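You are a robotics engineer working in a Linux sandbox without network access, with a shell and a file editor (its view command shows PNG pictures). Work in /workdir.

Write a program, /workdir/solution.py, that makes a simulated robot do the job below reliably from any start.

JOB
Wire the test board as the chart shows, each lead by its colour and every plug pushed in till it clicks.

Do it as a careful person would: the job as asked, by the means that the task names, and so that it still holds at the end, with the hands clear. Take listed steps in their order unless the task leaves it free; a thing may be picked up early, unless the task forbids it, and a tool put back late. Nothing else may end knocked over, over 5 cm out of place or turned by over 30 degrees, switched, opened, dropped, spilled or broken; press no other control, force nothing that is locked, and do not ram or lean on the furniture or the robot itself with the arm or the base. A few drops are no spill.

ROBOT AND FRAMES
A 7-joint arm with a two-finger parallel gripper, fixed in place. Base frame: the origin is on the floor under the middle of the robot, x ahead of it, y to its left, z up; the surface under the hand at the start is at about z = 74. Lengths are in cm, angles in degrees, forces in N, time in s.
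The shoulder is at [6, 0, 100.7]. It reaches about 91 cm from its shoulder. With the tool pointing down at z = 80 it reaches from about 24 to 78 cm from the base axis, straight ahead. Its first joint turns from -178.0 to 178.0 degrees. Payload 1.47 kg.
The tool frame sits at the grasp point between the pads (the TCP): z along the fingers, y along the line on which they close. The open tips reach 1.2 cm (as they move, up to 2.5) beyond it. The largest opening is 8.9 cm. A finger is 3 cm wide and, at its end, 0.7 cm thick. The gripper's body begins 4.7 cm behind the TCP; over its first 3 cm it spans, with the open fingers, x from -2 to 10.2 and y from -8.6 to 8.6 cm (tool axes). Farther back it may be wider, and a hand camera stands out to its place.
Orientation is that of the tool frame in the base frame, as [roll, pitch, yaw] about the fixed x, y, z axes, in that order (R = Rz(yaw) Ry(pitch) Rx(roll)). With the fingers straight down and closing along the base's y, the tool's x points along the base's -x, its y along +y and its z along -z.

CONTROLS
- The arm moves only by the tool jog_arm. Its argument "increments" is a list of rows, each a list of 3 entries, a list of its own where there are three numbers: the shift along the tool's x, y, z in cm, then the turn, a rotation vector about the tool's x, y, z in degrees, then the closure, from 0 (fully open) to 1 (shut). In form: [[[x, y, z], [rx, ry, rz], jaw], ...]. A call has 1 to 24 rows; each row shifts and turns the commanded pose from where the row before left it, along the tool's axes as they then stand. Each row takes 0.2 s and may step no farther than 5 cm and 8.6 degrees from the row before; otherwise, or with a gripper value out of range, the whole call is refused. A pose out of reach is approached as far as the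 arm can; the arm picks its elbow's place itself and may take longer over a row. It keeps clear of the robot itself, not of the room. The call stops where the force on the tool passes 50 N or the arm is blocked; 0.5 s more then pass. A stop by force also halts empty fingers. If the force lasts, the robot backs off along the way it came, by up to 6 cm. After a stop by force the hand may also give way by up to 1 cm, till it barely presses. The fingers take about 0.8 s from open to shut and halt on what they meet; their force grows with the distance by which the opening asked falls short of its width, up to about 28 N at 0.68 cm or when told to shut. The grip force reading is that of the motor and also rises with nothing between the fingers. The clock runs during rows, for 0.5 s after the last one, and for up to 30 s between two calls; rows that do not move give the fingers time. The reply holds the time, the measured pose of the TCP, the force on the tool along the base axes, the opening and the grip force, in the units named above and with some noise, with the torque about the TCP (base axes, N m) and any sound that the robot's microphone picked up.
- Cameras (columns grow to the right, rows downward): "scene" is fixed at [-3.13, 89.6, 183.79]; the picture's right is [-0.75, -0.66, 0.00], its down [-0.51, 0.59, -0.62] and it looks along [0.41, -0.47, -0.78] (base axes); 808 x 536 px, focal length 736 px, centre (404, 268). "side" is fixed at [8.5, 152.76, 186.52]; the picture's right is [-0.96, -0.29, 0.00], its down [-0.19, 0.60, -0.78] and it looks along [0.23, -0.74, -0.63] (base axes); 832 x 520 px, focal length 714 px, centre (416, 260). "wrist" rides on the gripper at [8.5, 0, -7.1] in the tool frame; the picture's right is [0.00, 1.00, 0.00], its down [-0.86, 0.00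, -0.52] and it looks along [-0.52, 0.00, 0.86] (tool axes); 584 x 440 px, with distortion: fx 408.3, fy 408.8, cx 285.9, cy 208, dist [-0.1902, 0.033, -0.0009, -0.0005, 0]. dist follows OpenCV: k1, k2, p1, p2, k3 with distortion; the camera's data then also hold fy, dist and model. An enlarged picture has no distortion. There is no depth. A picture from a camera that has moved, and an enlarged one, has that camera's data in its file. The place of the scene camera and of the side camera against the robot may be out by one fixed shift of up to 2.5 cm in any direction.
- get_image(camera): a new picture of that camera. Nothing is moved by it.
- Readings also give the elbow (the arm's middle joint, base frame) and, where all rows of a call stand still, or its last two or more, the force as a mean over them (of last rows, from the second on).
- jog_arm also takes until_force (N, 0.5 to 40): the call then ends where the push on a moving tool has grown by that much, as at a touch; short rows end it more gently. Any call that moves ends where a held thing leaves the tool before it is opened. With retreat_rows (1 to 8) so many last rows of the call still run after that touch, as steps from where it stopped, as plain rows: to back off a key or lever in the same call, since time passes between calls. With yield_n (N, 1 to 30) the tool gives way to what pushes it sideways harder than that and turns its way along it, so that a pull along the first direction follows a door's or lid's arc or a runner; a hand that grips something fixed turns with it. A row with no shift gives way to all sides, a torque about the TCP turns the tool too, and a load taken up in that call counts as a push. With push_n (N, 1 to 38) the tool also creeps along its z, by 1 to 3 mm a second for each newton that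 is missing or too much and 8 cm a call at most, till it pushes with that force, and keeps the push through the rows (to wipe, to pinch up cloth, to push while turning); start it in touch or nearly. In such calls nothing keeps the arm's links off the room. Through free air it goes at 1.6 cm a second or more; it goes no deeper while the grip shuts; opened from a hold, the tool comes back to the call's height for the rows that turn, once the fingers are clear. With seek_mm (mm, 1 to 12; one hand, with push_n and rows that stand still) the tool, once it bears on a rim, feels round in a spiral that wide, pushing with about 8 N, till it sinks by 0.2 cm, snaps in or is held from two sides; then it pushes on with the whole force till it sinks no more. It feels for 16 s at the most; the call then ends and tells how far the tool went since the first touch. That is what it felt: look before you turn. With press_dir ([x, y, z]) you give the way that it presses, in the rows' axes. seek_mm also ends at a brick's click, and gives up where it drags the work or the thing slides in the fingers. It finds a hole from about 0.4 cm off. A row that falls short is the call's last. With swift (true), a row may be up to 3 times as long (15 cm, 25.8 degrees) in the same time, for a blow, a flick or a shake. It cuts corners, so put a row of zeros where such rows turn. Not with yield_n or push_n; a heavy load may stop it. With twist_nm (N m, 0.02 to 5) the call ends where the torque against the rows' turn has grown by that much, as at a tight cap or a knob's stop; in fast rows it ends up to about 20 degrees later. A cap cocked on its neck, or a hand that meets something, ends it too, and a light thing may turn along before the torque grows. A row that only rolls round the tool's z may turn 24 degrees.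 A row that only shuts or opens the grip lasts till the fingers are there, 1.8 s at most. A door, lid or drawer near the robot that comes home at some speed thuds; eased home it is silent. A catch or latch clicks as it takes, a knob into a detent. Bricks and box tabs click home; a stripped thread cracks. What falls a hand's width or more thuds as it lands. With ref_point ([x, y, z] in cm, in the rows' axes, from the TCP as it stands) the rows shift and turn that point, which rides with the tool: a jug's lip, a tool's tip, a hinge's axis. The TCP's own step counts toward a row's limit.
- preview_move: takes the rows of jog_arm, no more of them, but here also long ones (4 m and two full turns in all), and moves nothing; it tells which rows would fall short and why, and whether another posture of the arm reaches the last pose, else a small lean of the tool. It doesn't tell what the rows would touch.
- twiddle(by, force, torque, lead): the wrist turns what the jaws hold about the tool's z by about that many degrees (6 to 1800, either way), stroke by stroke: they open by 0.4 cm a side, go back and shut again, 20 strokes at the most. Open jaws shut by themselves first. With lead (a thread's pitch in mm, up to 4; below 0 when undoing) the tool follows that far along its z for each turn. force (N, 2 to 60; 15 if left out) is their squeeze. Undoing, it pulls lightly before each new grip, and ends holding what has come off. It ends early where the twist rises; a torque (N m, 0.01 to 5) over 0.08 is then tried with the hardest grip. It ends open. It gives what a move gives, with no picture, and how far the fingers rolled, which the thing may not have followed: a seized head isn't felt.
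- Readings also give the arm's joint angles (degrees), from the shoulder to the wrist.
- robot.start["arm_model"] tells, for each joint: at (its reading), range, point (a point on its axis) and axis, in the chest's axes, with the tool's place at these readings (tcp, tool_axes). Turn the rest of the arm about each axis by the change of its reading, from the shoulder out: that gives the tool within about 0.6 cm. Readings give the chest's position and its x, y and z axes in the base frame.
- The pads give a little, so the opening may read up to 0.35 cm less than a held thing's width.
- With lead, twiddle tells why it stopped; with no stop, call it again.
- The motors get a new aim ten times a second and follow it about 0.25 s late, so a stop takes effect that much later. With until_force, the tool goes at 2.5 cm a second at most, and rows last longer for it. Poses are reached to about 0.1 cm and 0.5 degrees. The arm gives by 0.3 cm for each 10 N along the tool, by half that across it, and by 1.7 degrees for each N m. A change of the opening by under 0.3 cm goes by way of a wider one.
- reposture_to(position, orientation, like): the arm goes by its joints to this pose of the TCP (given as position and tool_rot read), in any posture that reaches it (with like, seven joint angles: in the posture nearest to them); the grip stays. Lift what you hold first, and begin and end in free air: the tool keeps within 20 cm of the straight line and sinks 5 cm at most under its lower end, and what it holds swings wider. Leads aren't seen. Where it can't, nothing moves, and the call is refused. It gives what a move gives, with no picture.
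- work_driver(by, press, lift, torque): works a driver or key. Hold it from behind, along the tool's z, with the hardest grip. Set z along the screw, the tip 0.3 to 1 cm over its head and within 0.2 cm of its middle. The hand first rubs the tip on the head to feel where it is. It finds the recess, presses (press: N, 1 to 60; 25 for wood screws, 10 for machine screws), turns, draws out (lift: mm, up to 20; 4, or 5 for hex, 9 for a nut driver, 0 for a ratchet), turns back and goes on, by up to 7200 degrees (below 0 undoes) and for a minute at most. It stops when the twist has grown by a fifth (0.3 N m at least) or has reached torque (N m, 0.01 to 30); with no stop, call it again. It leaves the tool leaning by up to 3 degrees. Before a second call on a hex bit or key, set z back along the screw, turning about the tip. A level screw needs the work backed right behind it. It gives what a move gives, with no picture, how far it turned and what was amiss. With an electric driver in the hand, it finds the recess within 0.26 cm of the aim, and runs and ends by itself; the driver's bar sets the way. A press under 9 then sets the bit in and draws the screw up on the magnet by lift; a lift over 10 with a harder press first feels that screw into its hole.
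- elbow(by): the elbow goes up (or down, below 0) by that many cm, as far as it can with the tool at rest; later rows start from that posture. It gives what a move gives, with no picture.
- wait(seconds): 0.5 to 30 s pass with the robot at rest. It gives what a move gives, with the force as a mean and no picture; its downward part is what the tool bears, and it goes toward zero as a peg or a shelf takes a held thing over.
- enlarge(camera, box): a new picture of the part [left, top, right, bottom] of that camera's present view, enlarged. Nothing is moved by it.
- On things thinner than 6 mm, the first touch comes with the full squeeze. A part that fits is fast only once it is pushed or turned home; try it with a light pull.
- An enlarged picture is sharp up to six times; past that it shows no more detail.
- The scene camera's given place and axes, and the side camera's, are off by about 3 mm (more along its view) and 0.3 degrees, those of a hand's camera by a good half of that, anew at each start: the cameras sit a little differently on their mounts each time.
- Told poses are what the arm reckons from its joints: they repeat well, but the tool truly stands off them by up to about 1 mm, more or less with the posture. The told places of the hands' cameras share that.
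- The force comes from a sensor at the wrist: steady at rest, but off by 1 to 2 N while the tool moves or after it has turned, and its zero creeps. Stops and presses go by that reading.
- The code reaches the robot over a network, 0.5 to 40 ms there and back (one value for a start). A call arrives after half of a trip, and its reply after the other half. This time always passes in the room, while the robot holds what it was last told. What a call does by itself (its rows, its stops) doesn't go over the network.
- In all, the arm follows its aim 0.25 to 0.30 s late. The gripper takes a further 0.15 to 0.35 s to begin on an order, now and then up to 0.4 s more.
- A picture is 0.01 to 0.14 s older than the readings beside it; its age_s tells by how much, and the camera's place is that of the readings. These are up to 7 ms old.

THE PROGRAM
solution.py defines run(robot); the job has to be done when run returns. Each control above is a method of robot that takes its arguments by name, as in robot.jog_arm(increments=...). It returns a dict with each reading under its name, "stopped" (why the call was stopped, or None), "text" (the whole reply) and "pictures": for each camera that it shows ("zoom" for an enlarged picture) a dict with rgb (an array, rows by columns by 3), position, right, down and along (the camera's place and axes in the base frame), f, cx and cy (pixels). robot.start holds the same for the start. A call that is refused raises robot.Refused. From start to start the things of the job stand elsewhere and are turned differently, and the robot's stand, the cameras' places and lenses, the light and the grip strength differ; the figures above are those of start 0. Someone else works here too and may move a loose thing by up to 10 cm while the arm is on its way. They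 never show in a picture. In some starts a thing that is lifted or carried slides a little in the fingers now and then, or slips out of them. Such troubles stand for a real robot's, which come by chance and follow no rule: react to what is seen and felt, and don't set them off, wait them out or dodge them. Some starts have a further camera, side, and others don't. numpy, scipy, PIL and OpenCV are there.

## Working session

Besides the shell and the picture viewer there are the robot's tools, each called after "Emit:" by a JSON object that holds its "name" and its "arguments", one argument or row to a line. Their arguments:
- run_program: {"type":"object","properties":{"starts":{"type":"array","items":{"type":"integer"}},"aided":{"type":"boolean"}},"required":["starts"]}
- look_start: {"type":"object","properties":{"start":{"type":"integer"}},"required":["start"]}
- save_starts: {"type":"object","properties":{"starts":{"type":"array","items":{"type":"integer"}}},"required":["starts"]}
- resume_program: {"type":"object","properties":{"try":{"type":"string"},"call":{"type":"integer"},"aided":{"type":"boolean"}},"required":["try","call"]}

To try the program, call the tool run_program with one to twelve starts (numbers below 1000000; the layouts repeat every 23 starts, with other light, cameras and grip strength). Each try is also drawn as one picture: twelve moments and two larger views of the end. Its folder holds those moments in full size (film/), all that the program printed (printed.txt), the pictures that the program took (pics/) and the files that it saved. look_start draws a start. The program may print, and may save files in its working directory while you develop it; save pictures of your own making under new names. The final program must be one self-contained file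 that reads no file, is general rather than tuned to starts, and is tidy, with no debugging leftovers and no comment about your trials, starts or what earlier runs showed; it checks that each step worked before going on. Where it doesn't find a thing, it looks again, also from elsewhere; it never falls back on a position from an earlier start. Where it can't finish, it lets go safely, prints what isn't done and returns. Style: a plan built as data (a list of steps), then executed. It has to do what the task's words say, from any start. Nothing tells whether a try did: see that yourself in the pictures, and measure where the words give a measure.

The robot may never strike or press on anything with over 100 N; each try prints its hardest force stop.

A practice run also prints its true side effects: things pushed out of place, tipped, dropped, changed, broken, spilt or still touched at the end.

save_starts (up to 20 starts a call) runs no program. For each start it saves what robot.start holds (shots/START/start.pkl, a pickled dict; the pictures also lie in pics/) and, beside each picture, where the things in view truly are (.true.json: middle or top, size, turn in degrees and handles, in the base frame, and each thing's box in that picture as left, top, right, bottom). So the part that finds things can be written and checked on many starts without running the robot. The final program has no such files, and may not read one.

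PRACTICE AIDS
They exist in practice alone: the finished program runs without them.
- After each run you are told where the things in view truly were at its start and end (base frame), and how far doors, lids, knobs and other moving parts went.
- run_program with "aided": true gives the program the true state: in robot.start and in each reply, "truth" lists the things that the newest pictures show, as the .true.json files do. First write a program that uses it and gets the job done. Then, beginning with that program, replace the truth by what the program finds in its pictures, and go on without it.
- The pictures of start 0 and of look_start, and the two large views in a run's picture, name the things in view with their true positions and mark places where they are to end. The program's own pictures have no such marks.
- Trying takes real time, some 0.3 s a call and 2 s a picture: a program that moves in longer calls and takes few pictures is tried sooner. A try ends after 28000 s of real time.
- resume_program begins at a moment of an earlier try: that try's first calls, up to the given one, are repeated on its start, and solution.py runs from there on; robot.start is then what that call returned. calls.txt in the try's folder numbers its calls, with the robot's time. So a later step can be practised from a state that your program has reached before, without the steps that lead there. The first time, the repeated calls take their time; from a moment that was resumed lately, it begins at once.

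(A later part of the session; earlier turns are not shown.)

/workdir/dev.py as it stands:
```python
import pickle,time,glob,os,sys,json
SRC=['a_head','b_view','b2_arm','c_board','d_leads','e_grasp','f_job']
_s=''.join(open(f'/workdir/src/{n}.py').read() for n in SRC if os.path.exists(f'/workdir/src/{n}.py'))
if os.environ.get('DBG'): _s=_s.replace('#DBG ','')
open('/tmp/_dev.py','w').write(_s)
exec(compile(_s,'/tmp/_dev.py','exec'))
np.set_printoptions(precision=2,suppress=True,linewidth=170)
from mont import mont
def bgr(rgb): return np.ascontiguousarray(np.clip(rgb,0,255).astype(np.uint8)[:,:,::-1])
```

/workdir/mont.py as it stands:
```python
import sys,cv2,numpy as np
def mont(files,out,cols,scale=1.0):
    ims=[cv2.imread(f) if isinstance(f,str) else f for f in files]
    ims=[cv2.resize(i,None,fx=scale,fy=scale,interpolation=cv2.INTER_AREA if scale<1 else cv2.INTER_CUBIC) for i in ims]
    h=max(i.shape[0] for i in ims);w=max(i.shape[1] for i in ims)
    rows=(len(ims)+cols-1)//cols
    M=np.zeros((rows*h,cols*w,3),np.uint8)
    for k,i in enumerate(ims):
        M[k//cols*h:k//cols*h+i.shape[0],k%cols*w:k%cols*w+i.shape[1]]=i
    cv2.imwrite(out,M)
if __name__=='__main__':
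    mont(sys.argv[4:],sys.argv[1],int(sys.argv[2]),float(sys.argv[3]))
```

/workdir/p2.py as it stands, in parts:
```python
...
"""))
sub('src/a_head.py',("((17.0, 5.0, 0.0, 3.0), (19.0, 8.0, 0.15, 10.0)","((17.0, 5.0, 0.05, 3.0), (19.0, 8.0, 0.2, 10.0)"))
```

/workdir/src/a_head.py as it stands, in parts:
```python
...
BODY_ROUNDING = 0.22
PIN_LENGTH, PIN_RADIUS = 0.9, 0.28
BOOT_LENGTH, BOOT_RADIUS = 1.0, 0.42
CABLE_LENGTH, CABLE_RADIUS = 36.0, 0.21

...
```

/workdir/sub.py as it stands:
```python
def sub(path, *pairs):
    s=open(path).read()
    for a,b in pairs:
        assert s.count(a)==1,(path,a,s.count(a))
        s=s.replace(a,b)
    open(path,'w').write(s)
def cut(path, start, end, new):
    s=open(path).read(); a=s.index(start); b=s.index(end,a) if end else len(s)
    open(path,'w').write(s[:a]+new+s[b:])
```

```bash
cd /workdir; cat t16.py; cat replay.py | head -60
```

```text
from replay import *
run=sys.argv[1]; w=load(run)
for n in map(int,sys.argv[2:]):
    V=survey_views(w,n); S=Scene(V,{},0); w.clicked={p.socket:p.colour for p in S.seated}; w.scene=S; print(n,w.clicked)
    for c in w.wiring:
      for h,g,so in w.errands(c):
        t=time.time(); M=list(w.moves_for(g,so))
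        print('  ',g.colour,g.pose.p,round(g.pose.heading),'h%.1f'%h,so,[('%.2f'%G.cost,G.socket,float(G.opening),'l%.0f r%.0f'%(np.degrees(np.arcsin(G.tool.R[2,0])),np.degrees(np.arcsin(-G.tool.R[2,1]))),(G.landing and G.landing.p,round(G.slide@g.pose.R[:,0],1)) if G.opening else G.tool.apply([0,0,2.45])) for G in M],'%.1fs'%(time.time()-t))
from dev import *
from PIL import Image
class Rb: pass
def load_pic(run,n,name='wrist'):
    d=json.load(open(f'{run}/pics/{n:03d}_{name}.json')); d['rgb']=np.array(Image.open(f'{run}/pics/{n:03d}_{name}.png').convert('RGB')); return d
def load(run):
    st=pickle.load(open(f'{run}/state.pkl','rb')); r=Rb(); r.start=dict(st['start']); r.start['pictures']={'wrist':load_pic(run,0)}
    w=Wirer(r); w.arm.frame=Pose(*st['frame']); w.arm.camera_offset=st['off']; w.wiring=st['wiring']; w.calls=st['calls']; w.run=run
    return w
def survey_pics(w,n):
    ks=sorted(int(os.path.basename(f).split('_')[0]) for f in glob.glob(w.run+'/pics/*_wrist.png'))[1:]
    cs=[int(l.split()[0]) for l in open(w.run+'/calls.txt') if 'get_image' in l]
    m=dict(zip(cs,ks)); cs=[c for c in cs if n-10<c<=n][-5:]
    return [(load_pic(w.run,m[c]),next(w.calls[j] for j in range(c,0,-1) if 'position' in w.calls.get(j,{}))) for c in cs]
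def survey_views(w,n):
    a=w.arm
    return [LeadView(p,a.frame,a.camera_offset,a.frame.inverse()@tool_pose(r),r['opening']) for p,r in survey_pics(w,n)]
```

```bash
cd /workdir; python3 - <<'E'
from sub import *
sub('src/a_head.py',("PIN_LENGTH, PIN_RADIUS = 0.9, 0.28\nBOOT_LENGTH, BOOT_RADIUS = 1.0, 0.42\n","PIN_LENGTH, BOOT_LENGTH = 0.9, 1.0\n"))
E
cat dev.py | head; ./build.sh dev; python3 t16.py runs/020_start38 317 22; python3 t16.py runs/020_start48 22 175; ./build.sh final; cp -r src src_v7
```

```text
import pickle,time,glob,os,sys,json
SRC=['a_head','b_view','b2_arm','c_board','d_leads','e_grasp','f_job']
_s=''.join(open(f'/workdir/src/{n}.py').read() for n in SRC if os.path.exists(f'/workdir/src/{n}.py'))
if os.environ.get('DBG'): _s=_s.replace('#DBG ','')
open('/tmp/_dev.py','w').write(_s)
exec(compile(_s,'/tmp/_dev.py','exec'))
np.set_printoptions(precision=2,suppress=True,linewidth=170)
from mont import mont
def bgr(rgb): return np.ascontiguousarray(np.clip(rgb,0,255).astype(np.uint8)[:,:,::-1])
317 {'SCALE': 'red', 'READER': 'blue', 'B': 'blue', 'C': 'red', 'D': 'white', 'E': 'green', 'DOOR': 'green', 'LAMP': 'white'}
   yellow [-16.65   4.86   0.7 ] -108 h4.1 None [('0.54', 'A', 2.8, 'l12 r-7', (array([-15.5, -21. ,  46. ]), np.float64(0.0)))] 0.6s
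   yellow [-21.03  13.54   0.7 ] -93 h4.1 None [('0.50', 'A', 2.1, 'l12 r0', (array([-15.5, -21. ,  46. ]), np.float64(0.0)))] 0.9s
22 {}
   red [-3.2  13.05  1.14] 59 h-1.6 SCALE [('8.89', None, 2.1, 'l28 r-13', (None, np.float64(0.0))), ('4.03', None, 0.0, 'l0 r-25', array([-2.57,  9.05,  0.45]))] 2.3s
   red [ -9.45 -25.5    0.69] -75 h0.4 None [('0.03', 'SCALE', 2.8, 'l20 r0', (array([-10.5,  -6.4,  46. ]), np.float64(0.0)))] 0.6s
   blue [-4.5  17.69  0.7 ] 89 h-4.3 None [('5.25', None, 2.1, 'l3 r-19', (array([-10.5, -12.4,  46. ]), np.float64(0.0))), ('3.62', None, 0.0, 'l0 r-35', array([-1.43, 18.49,  0.55]))] 0.8s
   blue [ -4.7  -23.33   0.69] -90 h-4.3 None [('5.00', None, 2.1, 'l3 r13', (array([-10.5, -12.4,  46. ]), np.float64(0.0))), ('4.51', None, 0.0, 'l0 r-25', array([ -2.57, -20.13,   0.45]))] 0.6s
   yellow [-15.5  -26.07   0.7 ] -90 h2.1 VALVES [('0.03', 'VALVES', 2.8, 'l20 r0', (None, np.float64(0.0)))] 0.1s
   yellow [-18.88  14.67   0.7 ] 96 h1.5 A [('0.16', 'A', 2.8, 'l20 r0', (None, np.float64(0.0)))] 0.1s
   green [-11.7   22.41   0.7 ] 95 h-0.3 None [('0.03', 'E', 2.8, 'l20 r-0', (array([-10.5, -33. ,  46. ]), np.float64(0.0)))] 0.4s
   green [ -6.64 -18.23   0.69] -82 h-2.3 DOOR [('0.69', 'DOOR', 2.1, 'l20 r0', (None, np.float64(0.0)))] 0.1s
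   white [-16.22 -16.49   1.24] -87 h1.4 LAMP [('0.16', 'LAMP', 2.8, 'l26 r-7', (None, np.float64(0.0)))] 0.2s
   white [-18.55  24.44   1.52] 98 h3.4 None [('0.13', 'LAMP', 2.8, 'l18 r0', (array([-8. ,  3.4, 46. ]), np.float64(0.0)))] 0.8s
22 {}
   red [-6.01  9.04  0.7 ] 94 h-5.0 SCALE [('4.55', 'SCALE', 2.1, 'l12 r-7', (None, np.float64(0.0))), ('3.52', None, 0.0, 'l0 r-15', array([-3.72,  5.04,  0.33]))] 1.6s
   red [ -0.49 -31.28   0.7 ] -92 h-3.0 None [('3.11', None, 2.8, 'l15 r0', (array([-15.5,  -9.4,  46. ]), np.float64(0.0)))] 0.5s
   blue [ -2.68 -24.25   0.7 ] -87 h-9.3 None [('5.81', None, 0.0, 'l0 r-35', array([ -1.43, -20.25,   0.55]))] 1.6s
   blue [-2.53 16.7   0.7 ] 89 h-9.3 None [('6.34', None, 0.0, 'l0 r-35', array([-1.43, 10.3 ,  0.55]))] 1.4s
   yellow [-17.24   7.75   0.69] 107 h1.0 A [('0.04', 'A', 2.8, 'l20 r0', (None, np.float64(0.0)))] 0.1s
   yellow [ -8.98 -31.65   0.7 ] -97 h3.0 None [('0.03', 'A', 2.8, 'l20 r0', (array([-10.5, -21. ,  46. ]), np.float64(0.0)))] 0.3s
   green [-16.43 -22.13   0.7 ] -106 h5.7 None [('0.03', 'E', 2.8, 'l20 r0', (array([-13., -33.,  46.]), np.float64(0.0)))] 0.2s
   green [-4.68 17.02  0.7 ] 67 h5.7 None [('4.29', 'E', 2.1, 'l12 r-7', (array([-13., -33.,  46.]), np.float64(0.0))), ('4.51', None, 0.0, 'l0 r15', array([-3.92, 13.02,  0.33]))] 1.3s
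   white [ -8.45 -12.26   0.69] -94 h-2.0 LAMP [('0.86', 'LAMP', 2.1, 'l28 r0', (None, np.float64(0.0)))] 0.1s
   white [-9.02 28.49  0.7 ] 91 h0.0 None [('0.03', 'D', 2.8, 'l20 r-0', (array([-13. , -28.5,  46. ]), np.float64(0.0)))] 0.5s
175 {'SCALE': 'red'}
   red [-1.5  23.6   3.95] 0 h-5.0 None [('0.15', 'SCALE', 2.8, 'l20 r0', (array([-8. , -6.4, 46. ]), np.float64(0.0)))] 0.7s
   red [-14.25 -10.21   0.86] -100 h-12.0 C [('2.41', 'C', 2.8, 'l11 r13', (None, np.float64(-5.5)))] 0.2s
   blue [ -9.44 -20.77   0.7 ] -84 h-2.6 None [('2.13', 'READER', 2.1, 'l12 r0', (array([-8. , -9.4, 46. ]), np.float64(0.0)))] 0.2s
   blue [-2.36 18.77  0.7 ] 63 h-4.6 READER [('4.11', None, 0.0, 'l0 r-25', array([-2.57, 13.17,  0.45]))] 1.0s
   yellow [-17.19   7.9    0.69] 109 h3.0 None [('0.04', 'VALVES', 2.8, 'l20 r0', (array([-10.5,  18.4,  46. ]), np.float64(0.0)))] 0.7s
   yellow [ -9.18 -32.15   0.7 ] -82 h3.0 None [('0.03', 'A', 2.8, 'l20 r-0', (array([-13., -21.,  46.]), np.float64(0.0)))] 0.5s
   green [-8.23 17.84  0.69] 74 h8.7 None [('1.84', 'E', 2.1, 'l12 r7', (array([-13., -33.,  46.]), np.float64(0.0)))] 0.4s
   green [-16.43 -22.18   0.7 ] -106 h6.7 DOOR [('0.04', 'DOOR', 2.8, 'l20 r0', (None, np.float64(0.0)))] 0.1s
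   white [-9.05 28.69  0.69] 88 h2.0 None [('0.03', 'D', 2.8, 'l20 r0', (array([-13. , -28.5,  46. ]), np.float64(0.0)))] 0.3s
   white [-11.17 -12.26   0.69] -90 h2.0 None [('4.75', 'D', 2.1, 'l20 r-0', (array([-13. , -31.5,  46. ]), np.float64(0.0)))] 0.4s
```

Emit:
{"name": "run_program", "arguments": {
  "starts": [92,93,95,96,97,98,99,100,102,103,104,109],
  "aided": false
}}

```text
start 92: the program ran to its end; ended at 973 s after 405 calls; force stops 0; side effects: none; picture: runs/021_start92/film.png
truly, at the start (base frame, cm): yellow lead middle [42.3, 19.7, 74.3]; yellow plug middle [40.7, 40.1, 74.7], turned -91.0 degrees; yellow plug middle [43.9, -0.7, 74.7], turned -74.0 degrees; white lead middle [43.6, 42.5, 74.3]; white plug middle [41.8, 62.9, 74.7], turned -79.0 degrees; white plug middle [45.4, 22.1, 74.7], turned -94.0 degrees; red lead middle [47.6, 24.6, 74.3]; red plug middle [42.0, 44.0, 74.7], turned -81.0 degrees; red plug middle [49.2, 4.3, 74.7], turned -117.0 degrees; green lead middle [49.3, 31.9, 74.3]; green plug middle [47.4, 52.3, 74.7], turned -33.0 degrees; green plug middle [51.3, 11.5, 74.7], turned -112.0 degrees; blue lead middle [56.5, 29.0, 74.3]; blue plug middle [55.7, 49.5, 74.7], turned -104.0 degrees; blue plug middle [57.2, 8.6, 74.7], turned -79.0 degrees
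truly, at the end (base frame, cm): yellow lead middle [51.0, 32.1, 76.2]; yellow plug middle [60.2, 43.9, 78.0], turned -70.0 degrees; yellow plug middle [60.2, 20.4, 78.0], turned 136.0 degrees; white lead middle [50.7, 19.5, 76.5]; white plug middle [60.2, 30.5, 78.0], turned 79.0 degrees; white plug middle [60.2, 8.4, 78.0], turned 83.0 degrees; red lead middle [50.4, 45.2, 76.4]; red plug middle [60.2, 35.0, 78.0], turned 100.0 degrees; red plug middle [60.2, 55.6, 78.0], turned 124.0 degrees; green lead middle [49.8, 19.7, 75.8]; green plug middle [60.2, 26.0, 78.0], turned -6.0 degrees; green plug middle [60.2, 14.4, 78.0], turned 108.0 degrees; blue lead middle [49.7, 44.1, 75.8]; blue plug middle [60.2, 49.6, 77.9], turned 39.0 degrees; blue plug middle [60.2, 39.4, 78.0], turned -146.0 degrees; pan buffer middle [53.7, 77.5, 75.5], turned 180.0 degrees
Starting over with the red lead: the red plug is not where it was seen
The board is wired as the chart shows.

start 93: the program ran to its end; ended at 950 s after 392 calls; force stops 0; side effects: none; picture: runs/021_start93/film.png
truly, at the start (base frame, cm): yellow lead middle [18.9, 47.6, 74.3]; yellow plug middle [-1.2, 44.3, 74.7], turned 18.0 degrees; yellow plug middle [38.7, 52.5, 74.7], turned 35.0 degrees; white lead middle [14.2, 48.4, 74.4]; white plug middle [-6.1, 47.6, 74.7], turned -55.0 degrees; white plug middle [34.5, 48.2, 74.7], turned 3.0 degrees; red lead middle [6.8, 51.0, 74.4]; red plug middle [-13.6, 52.4, 74.7], turned 82.0 degrees; red plug middle [27.1, 48.5, 74.9], turned -98.0 degrees; green lead middle [0.1, 56.2, 74.3]; green plug middle [-20.3, 55.2, 74.7], turned 5.0 degrees; green plug middle [20.6, 57.2, 74.7], turned -3.0 degrees; blue lead middle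 [16.3, 61.4, 74.3]; blue plug middle [-4.2, 62.0, 74.7], turned -18.0 degrees; blue plug middle [36.7, 60.9, 74.7], turned 8.0 degrees
truly, at the end (base frame, cm): yellow lead middle [9.5, 54.4, 76.8]; yellow plug middle [21.2, 63.8, 78.0], turned 4.0 degrees; yellow plug middle [-2.4, 63.5, 78.0], turned -171.0 degrees; white lead middle [22.3, 54.3, 76.4]; white plug middle [11.1, 63.7, 78.0], turned 36.0 degrees; white plug middle [33.2, 64.0, 78.0], turned -11.0 degrees; red lead middle [-3.6, 53.7, 76.5]; red plug middle [6.6, 63.7, 78.0], turned 77.0 degrees; red plug middle [-14.0, 63.4, 78.0], turned -164.0 degrees; green lead middle [21.4, 53.2, 75.9]; green plug middle [27.2, 63.9, 78.0], turned 154.0 degrees; green plug middle [15.6, 63.7, 78.0], turned -22.0 degrees; blue lead middle [-2.6, 52.8, 76.0]; blue plug middle [2.1, 63.6, 77.9], turned 147.0 degrees; blue plug middle [-8.0, 63.5, 78.0], turned -164.0 degrees; pan buffer middle [-37.5, 58.7, 75.5], turned -90.0 degrees
The board is wired as the chart shows.

start 95: the program ran to its end; ended at 1092 s after 421 calls; force stops 0; side effects: none; picture: runs/021_start95/film.png
truly, at the start (base frame, cm): yellow lead middle [43.0, 16.2, 74.3]; yellow plug middle [38.7, 36.2, 74.7], turned -100.0 degrees; yellow plug middle [45.4, -4.1, 74.7], turned 71.0 degrees; white lead middle [44.1, 28.9, 74.4]; white plug middle [45.4, 49.3, 74.7], turned 99.0 degrees; white plug middle [40.4, 8.8, 74.8], turned -108.0 degrees; red lead middle [43.2, 27.9, 74.5]; red plug middle [40.2, 47.9, 74.7], turned -55.0 degrees; red plug middle [48.3, 8.1, 74.7], turned -53.0 degrees; green lead middle [54.4, 32.8, 74.3]; green plug middle [56.8, 53.1, 74.7], turned -95.0 degrees; green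 plug middle [52.1, 12.4, 74.7], turned -103.0 degrees; blue lead middle [56.8, 24.7, 74.3]; blue plug middle [57.6, 45.2, 74.7], turned -109.0 degrees; blue plug middle [56.0, 4.2, 74.7], turned -83.0 degrees; cool pack middle [60.2, -18.5, 74.8], turned -90.0 degrees
truly, at the end (base frame, cm): yellow lead middle [50.8, 26.2, 76.5]; yellow plug middle [59.8, 14.2, 78.1], turned -171.0 degrees; yellow plug middle [60.1, 37.8, 78.0], turned 104.0 degrees; white lead middle [50.2, 14.0, 76.6]; white plug middle [59.6, 2.3, 78.0], turned 86.0 degrees; white plug middle [59.9, 24.3, 78.0], turned -176.0 degrees; red lead middle [50.4, 39.2, 76.2]; red plug middle [60.2, 49.4, 78.0], turned -84.0 degrees; red plug middle [60.0, 28.8, 78.0], turned 173.0 degrees; green lead middle [49.3, 13.7, 76.0]; green plug middle [59.8, 8.2, 77.9], turned -30.0 degrees; green plug middle [59.9, 19.8, 78.0], turned 100.0 degrees; blue lead middle [49.4, 38.2, 75.8]; blue plug middle [60.0, 33.3, 78.0], turned 43.0 degrees; blue plug middle [60.1, 43.4, 78.0], turned 107.0 degrees; pan buffer middle [53.7, 72.5, 75.5], turned 180.0 degrees
Starting over with the white lead: the fingers met something beside the plug
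The board is wired as the chart shows.

start 96: the program ran to its end; ended at 1066 s after 426 calls; force stops 0; side effects: none; picture: runs/021_start96/film.png
truly, at the start (base frame, cm): yellow lead middle [44.0, 34.7, 74.3]; yellow plug middle [43.8, 55.2, 74.7], turned -95.0 degrees; yellow plug middle [44.2, 14.2, 74.7], turned -78.0 degrees; white lead middle [49.5, 27.5, 74.3]; white plug middle [48.9, 48.0, 74.7], turned -86.0 degrees; white plug middle [50.1, 7.1, 74.7], turned -94.0 degrees; red lead middle [55.3, 19.3, 74.3]; red plug middle [52.8, 39.7, 74.7], turned -82.0 degrees; red plug middle [57.8, -1.0, 74.7], turned -90.0 degrees; green lead middle [60.2, 39.7, 74.4]; green plug middle [62.8, 59.9, 74.7], turned -59.0 degrees; green plug middle [61.1, 19.4, 74.7], turned -81.0 degrees; blue lead middle [60.8, 30.5, 74.3]; blue plug middle [62.3, 50.9, 74.7], turned -131.0 degrees; blue plug middle [59.5, 10.1, 74.7], turned -92.0 degrees
truly, at the end (base frame, cm): yellow lead middle [54.9, 26.0, 76.7]; yellow plug middle [63.9, 38.0, 77.9], turned -28.0 degrees; yellow plug middle [64.5, 14.4, 78.0], turned -123.0 degrees; white lead middle [55.0, 13.3, 76.2]; white plug middle [64.2, 24.5, 78.0], turned -29.0 degrees; white plug middle [64.7, 2.4, 77.9], turned 149.0 degrees; red lead middle [54.1, 39.0, 76.2]; red plug middle [64.1, 29.0, 77.9], turned -34.0 degrees; red plug middle [63.6, 49.6, 78.0], turned 117.0 degrees; green lead middle [54.8, 16.9, 75.9]; green plug middle [64.6, 8.4, 78.0], turned -57.0 degrees; green plug middle [64.3, 20.0, 78.0], turned 119.0 degrees; blue lead middle [53.3, 38.2, 75.8]; blue plug middle [64.0, 33.5, 78.0], turned -50.0 degrees; blue plug middle [63.8, 43.6, 78.0], turned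 98.0 degrees; cool pack middle [65.2, -18.5, 74.8], turned -90.0 degrees
Starting over with the red lead: the fingers met something beside the plug
Starting over with the red lead: the fingers met something beside the plug
The board is wired as the chart shows.

start 97: the program ran to its end; ended at 974 s after 401 calls; force stops 0; side effects: none; picture: runs/021_start97/film.png
truly, at the start (base frame, cm): yellow lead middle [40.2, 13.4, 74.3]; yellow plug middle [39.1, 33.9, 74.7], turned -93.0 degrees; yellow plug middle [41.2, -7.0, 74.7], turned -76.0 degrees; white lead middle [43.8, 21.5, 74.3]; white plug middle [44.9, 41.9, 74.7], turned -91.0 degrees; white plug middle [42.8, 1.1, 74.7], turned -99.0 degrees; red lead middle [50.3, 27.9, 74.3]; red plug middle [50.9, 48.4, 74.7], turned -92.0 degrees; red plug middle [49.6, 7.5, 74.7], turned -97.0 degrees; green lead middle [53.1, 14.7, 74.3]; green plug middle [53.7, 35.1, 74.7], turned -90.0 degrees; green plug middle [52.5, -5.8, 74.7], turned -98.0 degrees; blue lead middle [56.8, 14.5, 74.3]; blue plug middle [56.8, 35.0, 74.7], turned -105.0 degrees; blue plug middle [56.8, -6.0, 74.7], turned -82.0 degrees; test board middle [64.2, 16.3, 81.5], turned -90.0 degrees
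truly, at the end (base frame, cm): yellow lead middle [49.6, 16.6, 76.5]; yellow plug middle [58.8, 28.3, 78.0], turned -68.0 degrees; yellow plug middle [58.8, 4.7, 78.0], turned 82.0 degrees; white lead middle [49.3, 3.8, 76.4]; white plug middle [58.8, 14.8, 78.0], turned -168.0 degrees; white plug middle [58.8, -7.3, 78.0], turned -133.0 degrees; red lead middle [49.2, 29.6, 75.9]; red plug middle [58.8, 39.9, 78.0], turned -82.0 degrees; red plug middle [58.8, 19.3, 78.0], turned -99.0 degrees; green lead middle [54.8, 11.3, 77.3]; green plug middle [58.8, 10.3, 77.9], turned -35.0 degrees; green plug middle [58.7, -1.1, 78.0], turned 102.0 degrees; blue lead middle [50.7, 25.6, 75.4]; blue plug middle [58.8, 33.9, 78.0], turned 33.0 degrees; blue plug middle [58.8, 23.7, 78.0], turned 92.0 degrees; pan buffer middle [53.7, 62.5, 75.5], turned 180.0 degrees
Starting over with the blue lead: the fingers met something beside the plug
The board is wired as the chart shows.

start 98: the program ran to its end; ended at 1039 s after 421 calls; force stops 0; side effects: none; picture: runs/021_start98/film.png
truly, at the start (base frame, cm): yellow lead middle [38.6, 13.4, 74.3]; yellow plug middle [38.5, 33.9, 74.7], turned -95.0 degrees; yellow plug middle [38.8, -7.1, 74.7], turned -78.0 degrees; white lead middle [45.4, 26.0, 74.3]; white plug middle [45.9, 46.4, 74.7], turned -89.0 degrees; white plug middle [46.8, 5.6, 74.7], turned -86.0 degrees; red lead middle [50.3, 9.5, 74.3]; red plug middle [48.5, 29.9, 74.7], turned -55.0 degrees; red plug middle [53.2, -10.7, 74.7], turned -88.0 degrees; green lead middle [57.7, 24.9, 74.3]; green plug middle [57.2, 45.4, 74.7], turned -86.0 degrees; green plug middle [58.3, 4.5, 74.7], turned -95.0 degrees; blue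 lead middle [56.5, 14.1, 74.3]; blue plug middle [55.4, 34.6, 74.7], turned -104.0 degrees; blue plug middle [57.5, -6.3, 74.7], turned -78.0 degrees
truly, at the end (base frame, cm): yellow lead middle [50.4, 17.6, 76.7]; yellow plug middle [59.5, 29.5, 78.0], turned -85.0 degrees; yellow plug middle [59.8, 5.9, 78.0], turned -78.0 degrees; white lead middle [50.3, 4.9, 76.4]; white plug middle [59.9, -6.1, 78.0], turned 67.0 degrees; white plug middle [59.7, 16.0, 78.0], turned 97.0 degrees; red lead middle [49.7, 30.5, 76.3]; red plug middle [59.6, 20.5, 78.0], turned 138.0 degrees; red plug middle [59.4, 41.1, 78.0], turned 131.0 degrees; green lead middle [49.2, 5.3, 75.8]; green plug middle [59.7, 11.5, 78.0], turned 62.0 degrees; green plug middle [59.8, -0.1, 78.0], turned -127.0 degrees; blue lead middle [49.0, 29.1, 75.8]; blue plug middle [59.5, 35.1, 78.0], turned -82.0 degrees; blue plug middle [59.6, 24.9, 78.0], turned -88.0 degrees; pan buffer middle [53.7, 62.5, 75.5], turned 180.0 degrees
Starting over with the red lead: the fingers shut to 0.68 cm on the red plug
The board is wired as the chart shows.

start 99: the program ran to its end; ended at 917 s after 363 calls; force stops 0; side effects: none; picture: runs/021_start99/film.png
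truly, at the start (base frame, cm): yellow lead middle [46.0, 16.7, 74.3]; yellow plug middle [45.9, 37.2, 74.7], turned -95.0 degrees; yellow plug middle [46.1, -3.8, 74.7], turned -78.0 degrees; white lead middle [50.0, 19.0, 74.3]; white plug middle [50.4, 39.4, 74.7], turned -89.0 degrees; white plug middle [49.5, -1.5, 74.7], turned -97.0 degrees; red lead middle [53.4, 2.0, 74.4]; red plug middle [52.2, 22.3, 74.7], turned 7.0 degrees; red plug middle [56.1, -18.2, 74.7], turned 158.0 degrees; green lead middle [54.5, 5.8, 74.3]; green plug middle [57.8, 26.0, 74.7], turned -108.0 degrees; green plug middle [51.5, -14.3, 74.7], turned -111.0 degrees; blue lead middle [60.4, 12.3, 74.3]; blue plug middle [60.6, 32.8, 74.7], turned -107.0 degrees; blue plug middle [60.1, -8.1, 74.7], turned -81.0 degrees
truly, at the end (base frame, cm): yellow lead middle [54.4, 15.2, 76.5]; yellow plug middle [63.7, 26.8, 78.0], turned 91.0 degrees; yellow plug middle [63.6, 3.3, 78.0], turned 106.0 degrees; white lead middle [54.1, 2.2, 75.9]; white plug middle [63.5, -8.7, 78.0], turned 83.0 degrees; white plug middle [63.6, 13.3, 78.0], turned -124.0 degrees; red lead middle [53.9, 28.4, 76.3]; red plug middle [63.7, 17.9, 78.0], turned 90.0 degrees; red plug middle [63.8, 38.5, 78.0], turned 96.0 degrees; green lead middle [52.9, 2.9, 76.1]; green plug middle [63.5, -2.8, 78.0], turned 89.0 degrees; green plug middle [63.6, 8.8, 78.0], turned -92.0 degrees; blue lead middle [53.1, 27.6, 75.9]; blue plug middle [63.7, 32.5, 78.0], turned -14.0 degrees; blue plug middle [63.7, 22.3, 78.0], turned -90.0 degrees; pan buffer middle [58.7, 57.5, 75.5], turned 180.0 degrees
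The board is wired as the chart shows.

start 100: the program ran to its end; ended at 1133 s after 447 calls; force stops 0; side effects: none; picture: runs/021_start100/film.png
truly, at the start (base frame, cm): yellow lead middle [43.8, 15.1, 74.3]; yellow plug middle [42.9, 35.6, 74.7], turned -73.0 degrees; yellow plug middle [44.6, -5.3, 74.7], turned -58.0 degrees; white lead middle [44.4, 32.0, 74.3]; white plug middle [42.6, 52.4, 74.7], turned -96.0 degrees; white plug middle [45.4, 11.6, 74.7], turned -110.0 degrees; red lead middle [49.9, 17.1, 74.3]; red plug middle [49.6, 37.5, 74.7], turned -90.0 degrees; red plug middle [50.2, -3.4, 74.7], turned -94.0 degrees; green lead middle [55.0, 39.6, 74.3]; green plug middle [56.0, 60.1, 74.7], turned -91.0 degrees; green plug middle [54.1, 19.2, 74.7], turned -99.0 degrees; blue lead middle [56.1, 28.4, 74.3]; blue plug middle [56.8, 48.8, 74.7], turned -108.0 degrees; blue plug middle [55.5, 7.9, 74.7], turned -83.0 degrees; cool pack middle [60.2, -18.5, 74.8], turned -90.0 degrees
truly, at the end (base frame, cm): yellow lead middle [49.5, 29.3, 76.7]; yellow plug middle [58.3, 17.2, 78.0], turned 89.0 degrees; yellow plug middle [59.2, 40.8, 78.0], turned 74.0 degrees; white lead middle [48.6, 16.8, 76.7]; white plug middle [58.7, 27.3, 78.0], turned -90.0 degrees; white plug middle [57.7, 5.2, 77.9], turned -93.0 degrees; red lead middle [49.5, 42.9, 76.3]; red plug middle [58.8, 31.8, 78.0], turned 88.0 degrees; red plug middle [59.6, 52.4, 78.0], turned 119.0 degrees; green lead middle [47.7, 17.2, 76.1]; green plug middle [58.1, 11.2, 78.0], turned 42.0 degrees; green plug middle [58.5, 22.8, 78.0], turned -129.0 degrees; blue lead middle [48.5, 42.1, 75.9]; blue plug middle [59.0, 36.3, 77.9], turned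 88.0 degrees; blue plug middle [59.4, 46.4, 78.0], turned 90.0 degrees; pan buffer middle [53.7, 72.5, 75.5], turned 180.0 degrees
Starting over with the red lead: the fingers met something beside the plug
The board is wired as the chart shows.

start 102: the program ran to its end; ended at 883 s after 355 calls; force stops 0; side effects: none; picture: runs/021_start102/film.png
truly, at the start (base frame, cm): yellow lead middle [54.4, 2.2, 74.3]; yellow plug middle [51.2, 22.3, 74.7], turned -78.0 degrees; yellow plug middle [58.4, -17.8, 74.7], turned -60.0 degrees; white lead middle [60.4, 26.3, 74.4]; white plug middle [65.8, 46.1, 74.7], turned -112.0 degrees; white plug middle [55.6, 6.4, 74.7], turned -106.0 degrees; red lead middle [55.6, 4.7, 74.5]; red plug middle [57.9, 25.0, 74.7], turned -58.0 degrees; red plug middle [51.9, -15.4, 74.7], turned -105.0 degrees; green lead middle [63.0, 12.0, 74.3]; green plug middle [63.4, 32.5, 74.7], turned -77.0 degrees; green plug middle [62.9, -8.5, 74.7], turned -102.0 degrees; blue lead middle [66.7, 12.4, 74.3]; blue plug middle [66.9, 32.9, 74.7], turned -107.0 degrees; blue plug middle [66.5, -8.1, 74.7], turned -82.0 degrees
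truly, at the end (base frame, cm): yellow lead middle [59.8, 11.7, 76.6]; yellow plug middle [68.8, -0.4, 78.0], turned 145.0 degrees; yellow plug middle [69.3, 23.2, 77.9], turned 154.0 degrees; white lead middle [59.2, -1.2, 76.4]; white plug middle [68.6, -12.4, 78.0], turned 63.0 degrees; white plug middle [69.0, 9.7, 78.0], turned 130.0 degrees; red lead middle [59.5, 24.8, 76.3]; red plug middle [69.1, 14.2, 78.0], turned -34.0 degrees; red plug middle [69.5, 34.8, 77.9], turned 162.0 degrees; green lead middle [58.3, -0.1, 75.9]; green plug middle [68.9, 5.2, 78.0], turned -75.0 degrees; green plug middle [68.7, -6.4, 78.0], turned 162.0 degrees; blue lead middle [58.7, 24.6, 75.9]; blue plug middle [69.4, 28.9, 78.0], turned -80.0 degrees; blue plug middle [69.2, 18.7, 77.9], turned -91.0 degrees; pan buffer middle [63.7, 57.5, 75.5], turned 180.0 degrees
The board is wired as the chart shows.

start 103: the program ran to its end; ended at 1121 s after 440 calls; force stops 0; side effects: none; picture: runs/021_start103/film.png
truly, at the start (base frame, cm): yellow lead middle [43.9, 6.9, 74.4]; yellow plug middle [40.8, 27.1, 74.7], turned 140.0 degrees; yellow plug middle [47.1, -13.3, 74.7], turned 19.0 degrees; white lead middle [44.3, 18.7, 74.3]; white plug middle [43.5, 39.1, 74.7], turned -86.0 degrees; white plug middle [44.3, -1.6, 74.7], turned 180.0 degrees; red lead middle [49.5, 19.5, 74.3]; red plug middle [50.0, 40.0, 74.7], turned -92.0 degrees; red plug middle [49.1, -1.0, 74.7], turned -96.0 degrees; green lead middle [53.1, 31.5, 74.3]; green plug middle [54.3, 51.9, 74.7], turned -91.0 degrees; green plug middle [51.8, 11.0, 74.7], turned -99.0 degrees; blue lead middle [55.2, 22.9, 74.3]; blue plug middle [55.4, 43.3, 74.7], turned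 -107.0 degrees; blue plug middle [55.0, 2.4, 74.7], turned -81.0 degrees; cool pack middle [60.2, -23.5, 74.8], turned -90.0 degrees
truly, at the end (base frame, cm): yellow lead middle [49.6, 19.5, 76.5]; yellow plug middle [59.0, 7.9, 78.0], turned -169.0 degrees; yellow plug middle [58.6, 31.4, 78.0], turned 92.0 degrees; white lead middle [49.5, 6.9, 76.5]; white plug middle [58.9, 18.0, 78.0], turned -52.0 degrees; white plug middle [59.3, -4.1, 78.0], turned -37.0 degrees; red lead middle [48.7, 32.5, 76.4]; red plug middle [58.8, 22.5, 78.0], turned 70.0 degrees; red plug middle [58.4, 43.1, 78.0], turned 101.0 degrees; green lead middle [48.6, 7.7, 75.8]; green plug middle [58.9, 13.5, 78.0], turned 78.0 degrees; green plug middle [59.2, 1.9, 78.0], turned 140.0 degrees; blue lead middle [48.1, 31.1, 75.9]; blue plug middle [58.7, 26.9, 78.0], turned 78.0 degrees; blue plug middle [58.5, 37.1, 78.0], turned 113.0 degrees; pan buffer middle [53.7, 67.5, 75.5], turned 180.0 degrees
Starting over with the blue lead: the fingers shut to 0.0 cm on the blue plug
Starting over with the yellow lead: the fingers met something beside the plug
The board is wired as the chart shows.

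start 104: the program ran to its end; ended at 844 s after 344 calls; force stops 0; side effects: none; picture: runs/021_start104/film.png
truly, at the start (base frame, cm): yellow lead middle [39.8, 28.5, 74.3]; yellow plug middle [40.8, 49.0, 74.7], turned -98.0 degrees; yellow plug middle [38.9, 8.1, 74.7], turned -81.0 degrees; white lead middle [45.0, 34.0, 74.3]; white plug middle [44.8, 54.4, 74.7], turned -88.0 degrees; white plug middle [45.1, 13.5, 74.7], turned -96.0 degrees; red lead middle [50.0, 25.8, 74.3]; red plug middle [49.3, 46.3, 74.7], turned -95.0 degrees; red plug middle [51.0, 5.4, 74.7], turned -94.0 degrees; green lead middle [52.0, 36.6, 74.3]; green plug middle [52.6, 57.1, 74.7], turned 57.0 degrees; green plug middle [52.4, 16.2, 74.7], turned 166.0 degrees; blue lead middle [55.6, 24.9, 74.3]; blue plug middle [56.3, 45.4, 74.7], turned -108.0 degrees; blue plug middle [54.9, 4.5, 74.7], turned -82.0 degrees; cool pack middle [60.2, -13.5, 74.8], turned -90.0 degrees
truly, at the end (base frame, cm): yellow lead middle [49.9, 34.2, 76.6]; yellow plug middle [59.4, 45.7, 78.0], turned -80.0 degrees; yellow plug middle [58.8, 22.1, 78.0], turned -130.0 degrees; white lead middle [49.3, 21.5, 76.7]; white plug middle [59.1, 32.2, 78.0], turned -91.0 degrees; white plug middle [58.5, 10.1, 78.1], turned 13.0 degrees; red lead middle [49.7, 47.3, 76.4]; red plug middle [59.7, 57.3, 78.0], turned 86.0 degrees; red plug middle [59.2, 36.7, 78.0], turned 151.0 degrees; green lead middle [48.3, 22.4, 75.8]; green plug middle [58.9, 27.7, 77.9], turned -35.0 degrees; green plug middle [58.6, 16.1, 78.0], turned 165.0 degrees; blue lead middle [48.8, 46.4, 76.0]; blue plug middle [59.3, 41.2, 77.9], turned 89.0 degrees; blue plug middle [59.6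, 51.3, 78.0], turned 91.0 degrees; pan buffer middle [53.7, 77.5, 75.5], turned 180.0 degrees
The board is wired as the chart shows.

start 109: the program ran to its end; ended at 967 s after 400 calls; force stops 0; side effects: none; picture: runs/021_start109/film.png
truly, at the start (base frame, cm): yellow lead middle [46.4, 6.4, 74.3]; yellow plug middle [47.0, 26.9, 74.7], turned -165.0 degrees; yellow plug middle [45.5, -14.1, 74.7], turned -11.0 degrees; white lead middle [48.3, 28.7, 74.3]; white plug middle [44.6, 48.8, 74.7], turned -71.0 degrees; white plug middle [51.0, 8.5, 74.7], turned -91.0 degrees; red lead middle [54.5, 10.6, 74.4]; red plug middle [52.9, 31.0, 74.7], turned 39.0 degrees; red plug middle [55.1, -9.7, 74.7], turned -159.0 degrees; green lead middle [54.6, 13.1, 74.3]; green plug middle [57.9, 33.2, 74.7], turned -121.0 degrees; green plug middle [49.8, -6.8, 74.7], turned 170.0 degrees; blue lead middle [60.3, 13.2, 74.3]; blue plug middle [61.2, 33.6, 74.7], turned -109.0 degrees; blue plug middle [59.3, -7.3, 74.7], turned -84.0 degrees; test board middle [69.5, 17.2, 81.5], turned -91.0 degrees
truly, at the end (base frame, cm): yellow lead middle [54.9, 17.8, 76.4]; yellow plug middle [63.8, 5.7, 78.0], turned 71.0 degrees; yellow plug middle [64.3, 29.3, 78.0], turned 83.0 degrees; white lead middle [54.3, 5.0, 76.6]; white plug middle [64.1, 15.8, 78.0], turned -97.0 degrees; white plug middle [63.6, -6.3, 78.0], turned 6.0 degrees; red lead middle [54.6, 30.6, 76.2]; red plug middle [64.1, 20.3, 78.0], turned 68.0 degrees; red plug middle [64.6, 40.9, 78.0], turned 98.0 degrees; green lead middle [53.3, 4.9, 75.9]; green plug middle [63.7, -0.3, 78.0], turned 69.0 degrees; green plug middle [64.0, 11.3, 78.0], turned 112.0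 degrees; blue lead middle [53.9, 29.6, 75.8]; blue plug middle [64.2, 24.8, 77.9], turned 11.0 degrees; blue plug middle [64.4, 34.9, 78.0], turned 97.0 degrees; pan buffer middle [58.7, 62.5, 75.5], turned 180.0 degrees
Starting over with the yellow lead: the fingers shut to 1.97 cm on the yellow plug
The board is wired as the chart shows.
```

View /workdir/runs/021_start97/film.png

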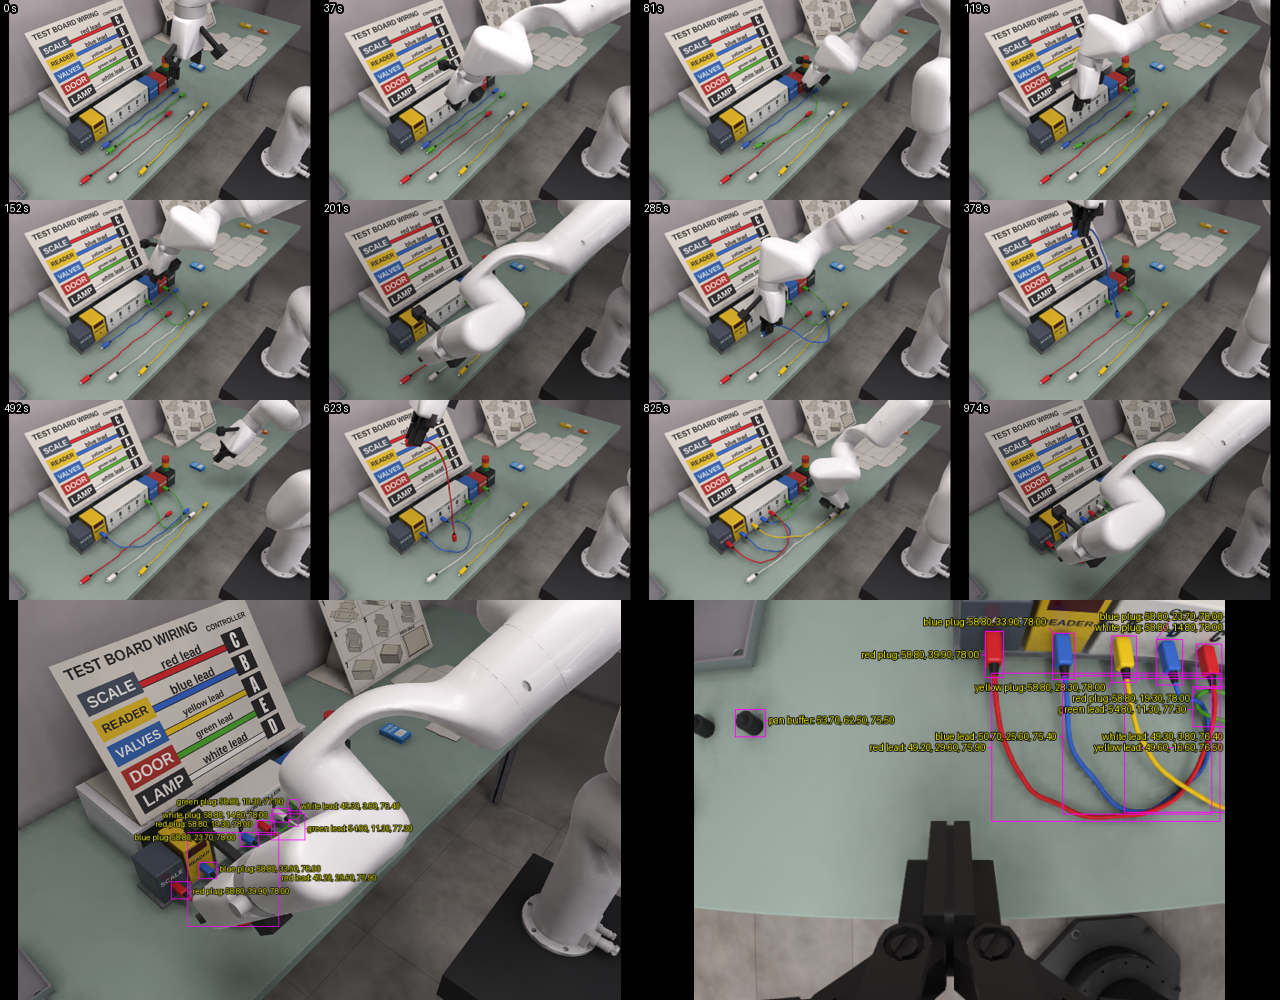

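```bash
cd /workdir; ls runs/021_start97 runs/021_start97/film; cat runs/021_start97/printed.txt; tail -5 runs/021_start97/calls.txt | cut -c1-300; ls runs/021_start97/pics | tail -8
```

```text
runs/021_start97:
calls.txt
film
film.png
pics
printed.txt
solution.py

runs/021_start97/film:
00_0s.png
01_37s.png
02_81s.png
03_119s.png
04_152s.png
05_201s.png
06_285s.png
07_378s.png
08_492s.png
09_623s.png
10_825s.png
11_974s.png
Starting over with the blue lead: the fingers met something beside the plug
The board is wired as the chart shows.
397 970.7 s get_image
398 972.7 s reposture_to
399 972.7 s get_image
400 974.5 s reposture_to
401 974.5 s get_image
441_wrist.json
441_wrist.png
443_wrist.json
443_wrist.png
445_wrist.json
445_wrist.png
447_wrist.json
447_wrist.png
```

```bash
cd /workdir; F=""; for s in 97 96; do F="$F $(ls runs/021_start$s/pics/*_wrist.png | sort -V | tail -4 | head -3)"; done; python3 mont.py v/m2.jpg 3 0.85 $F
```

```text
(no output)
```

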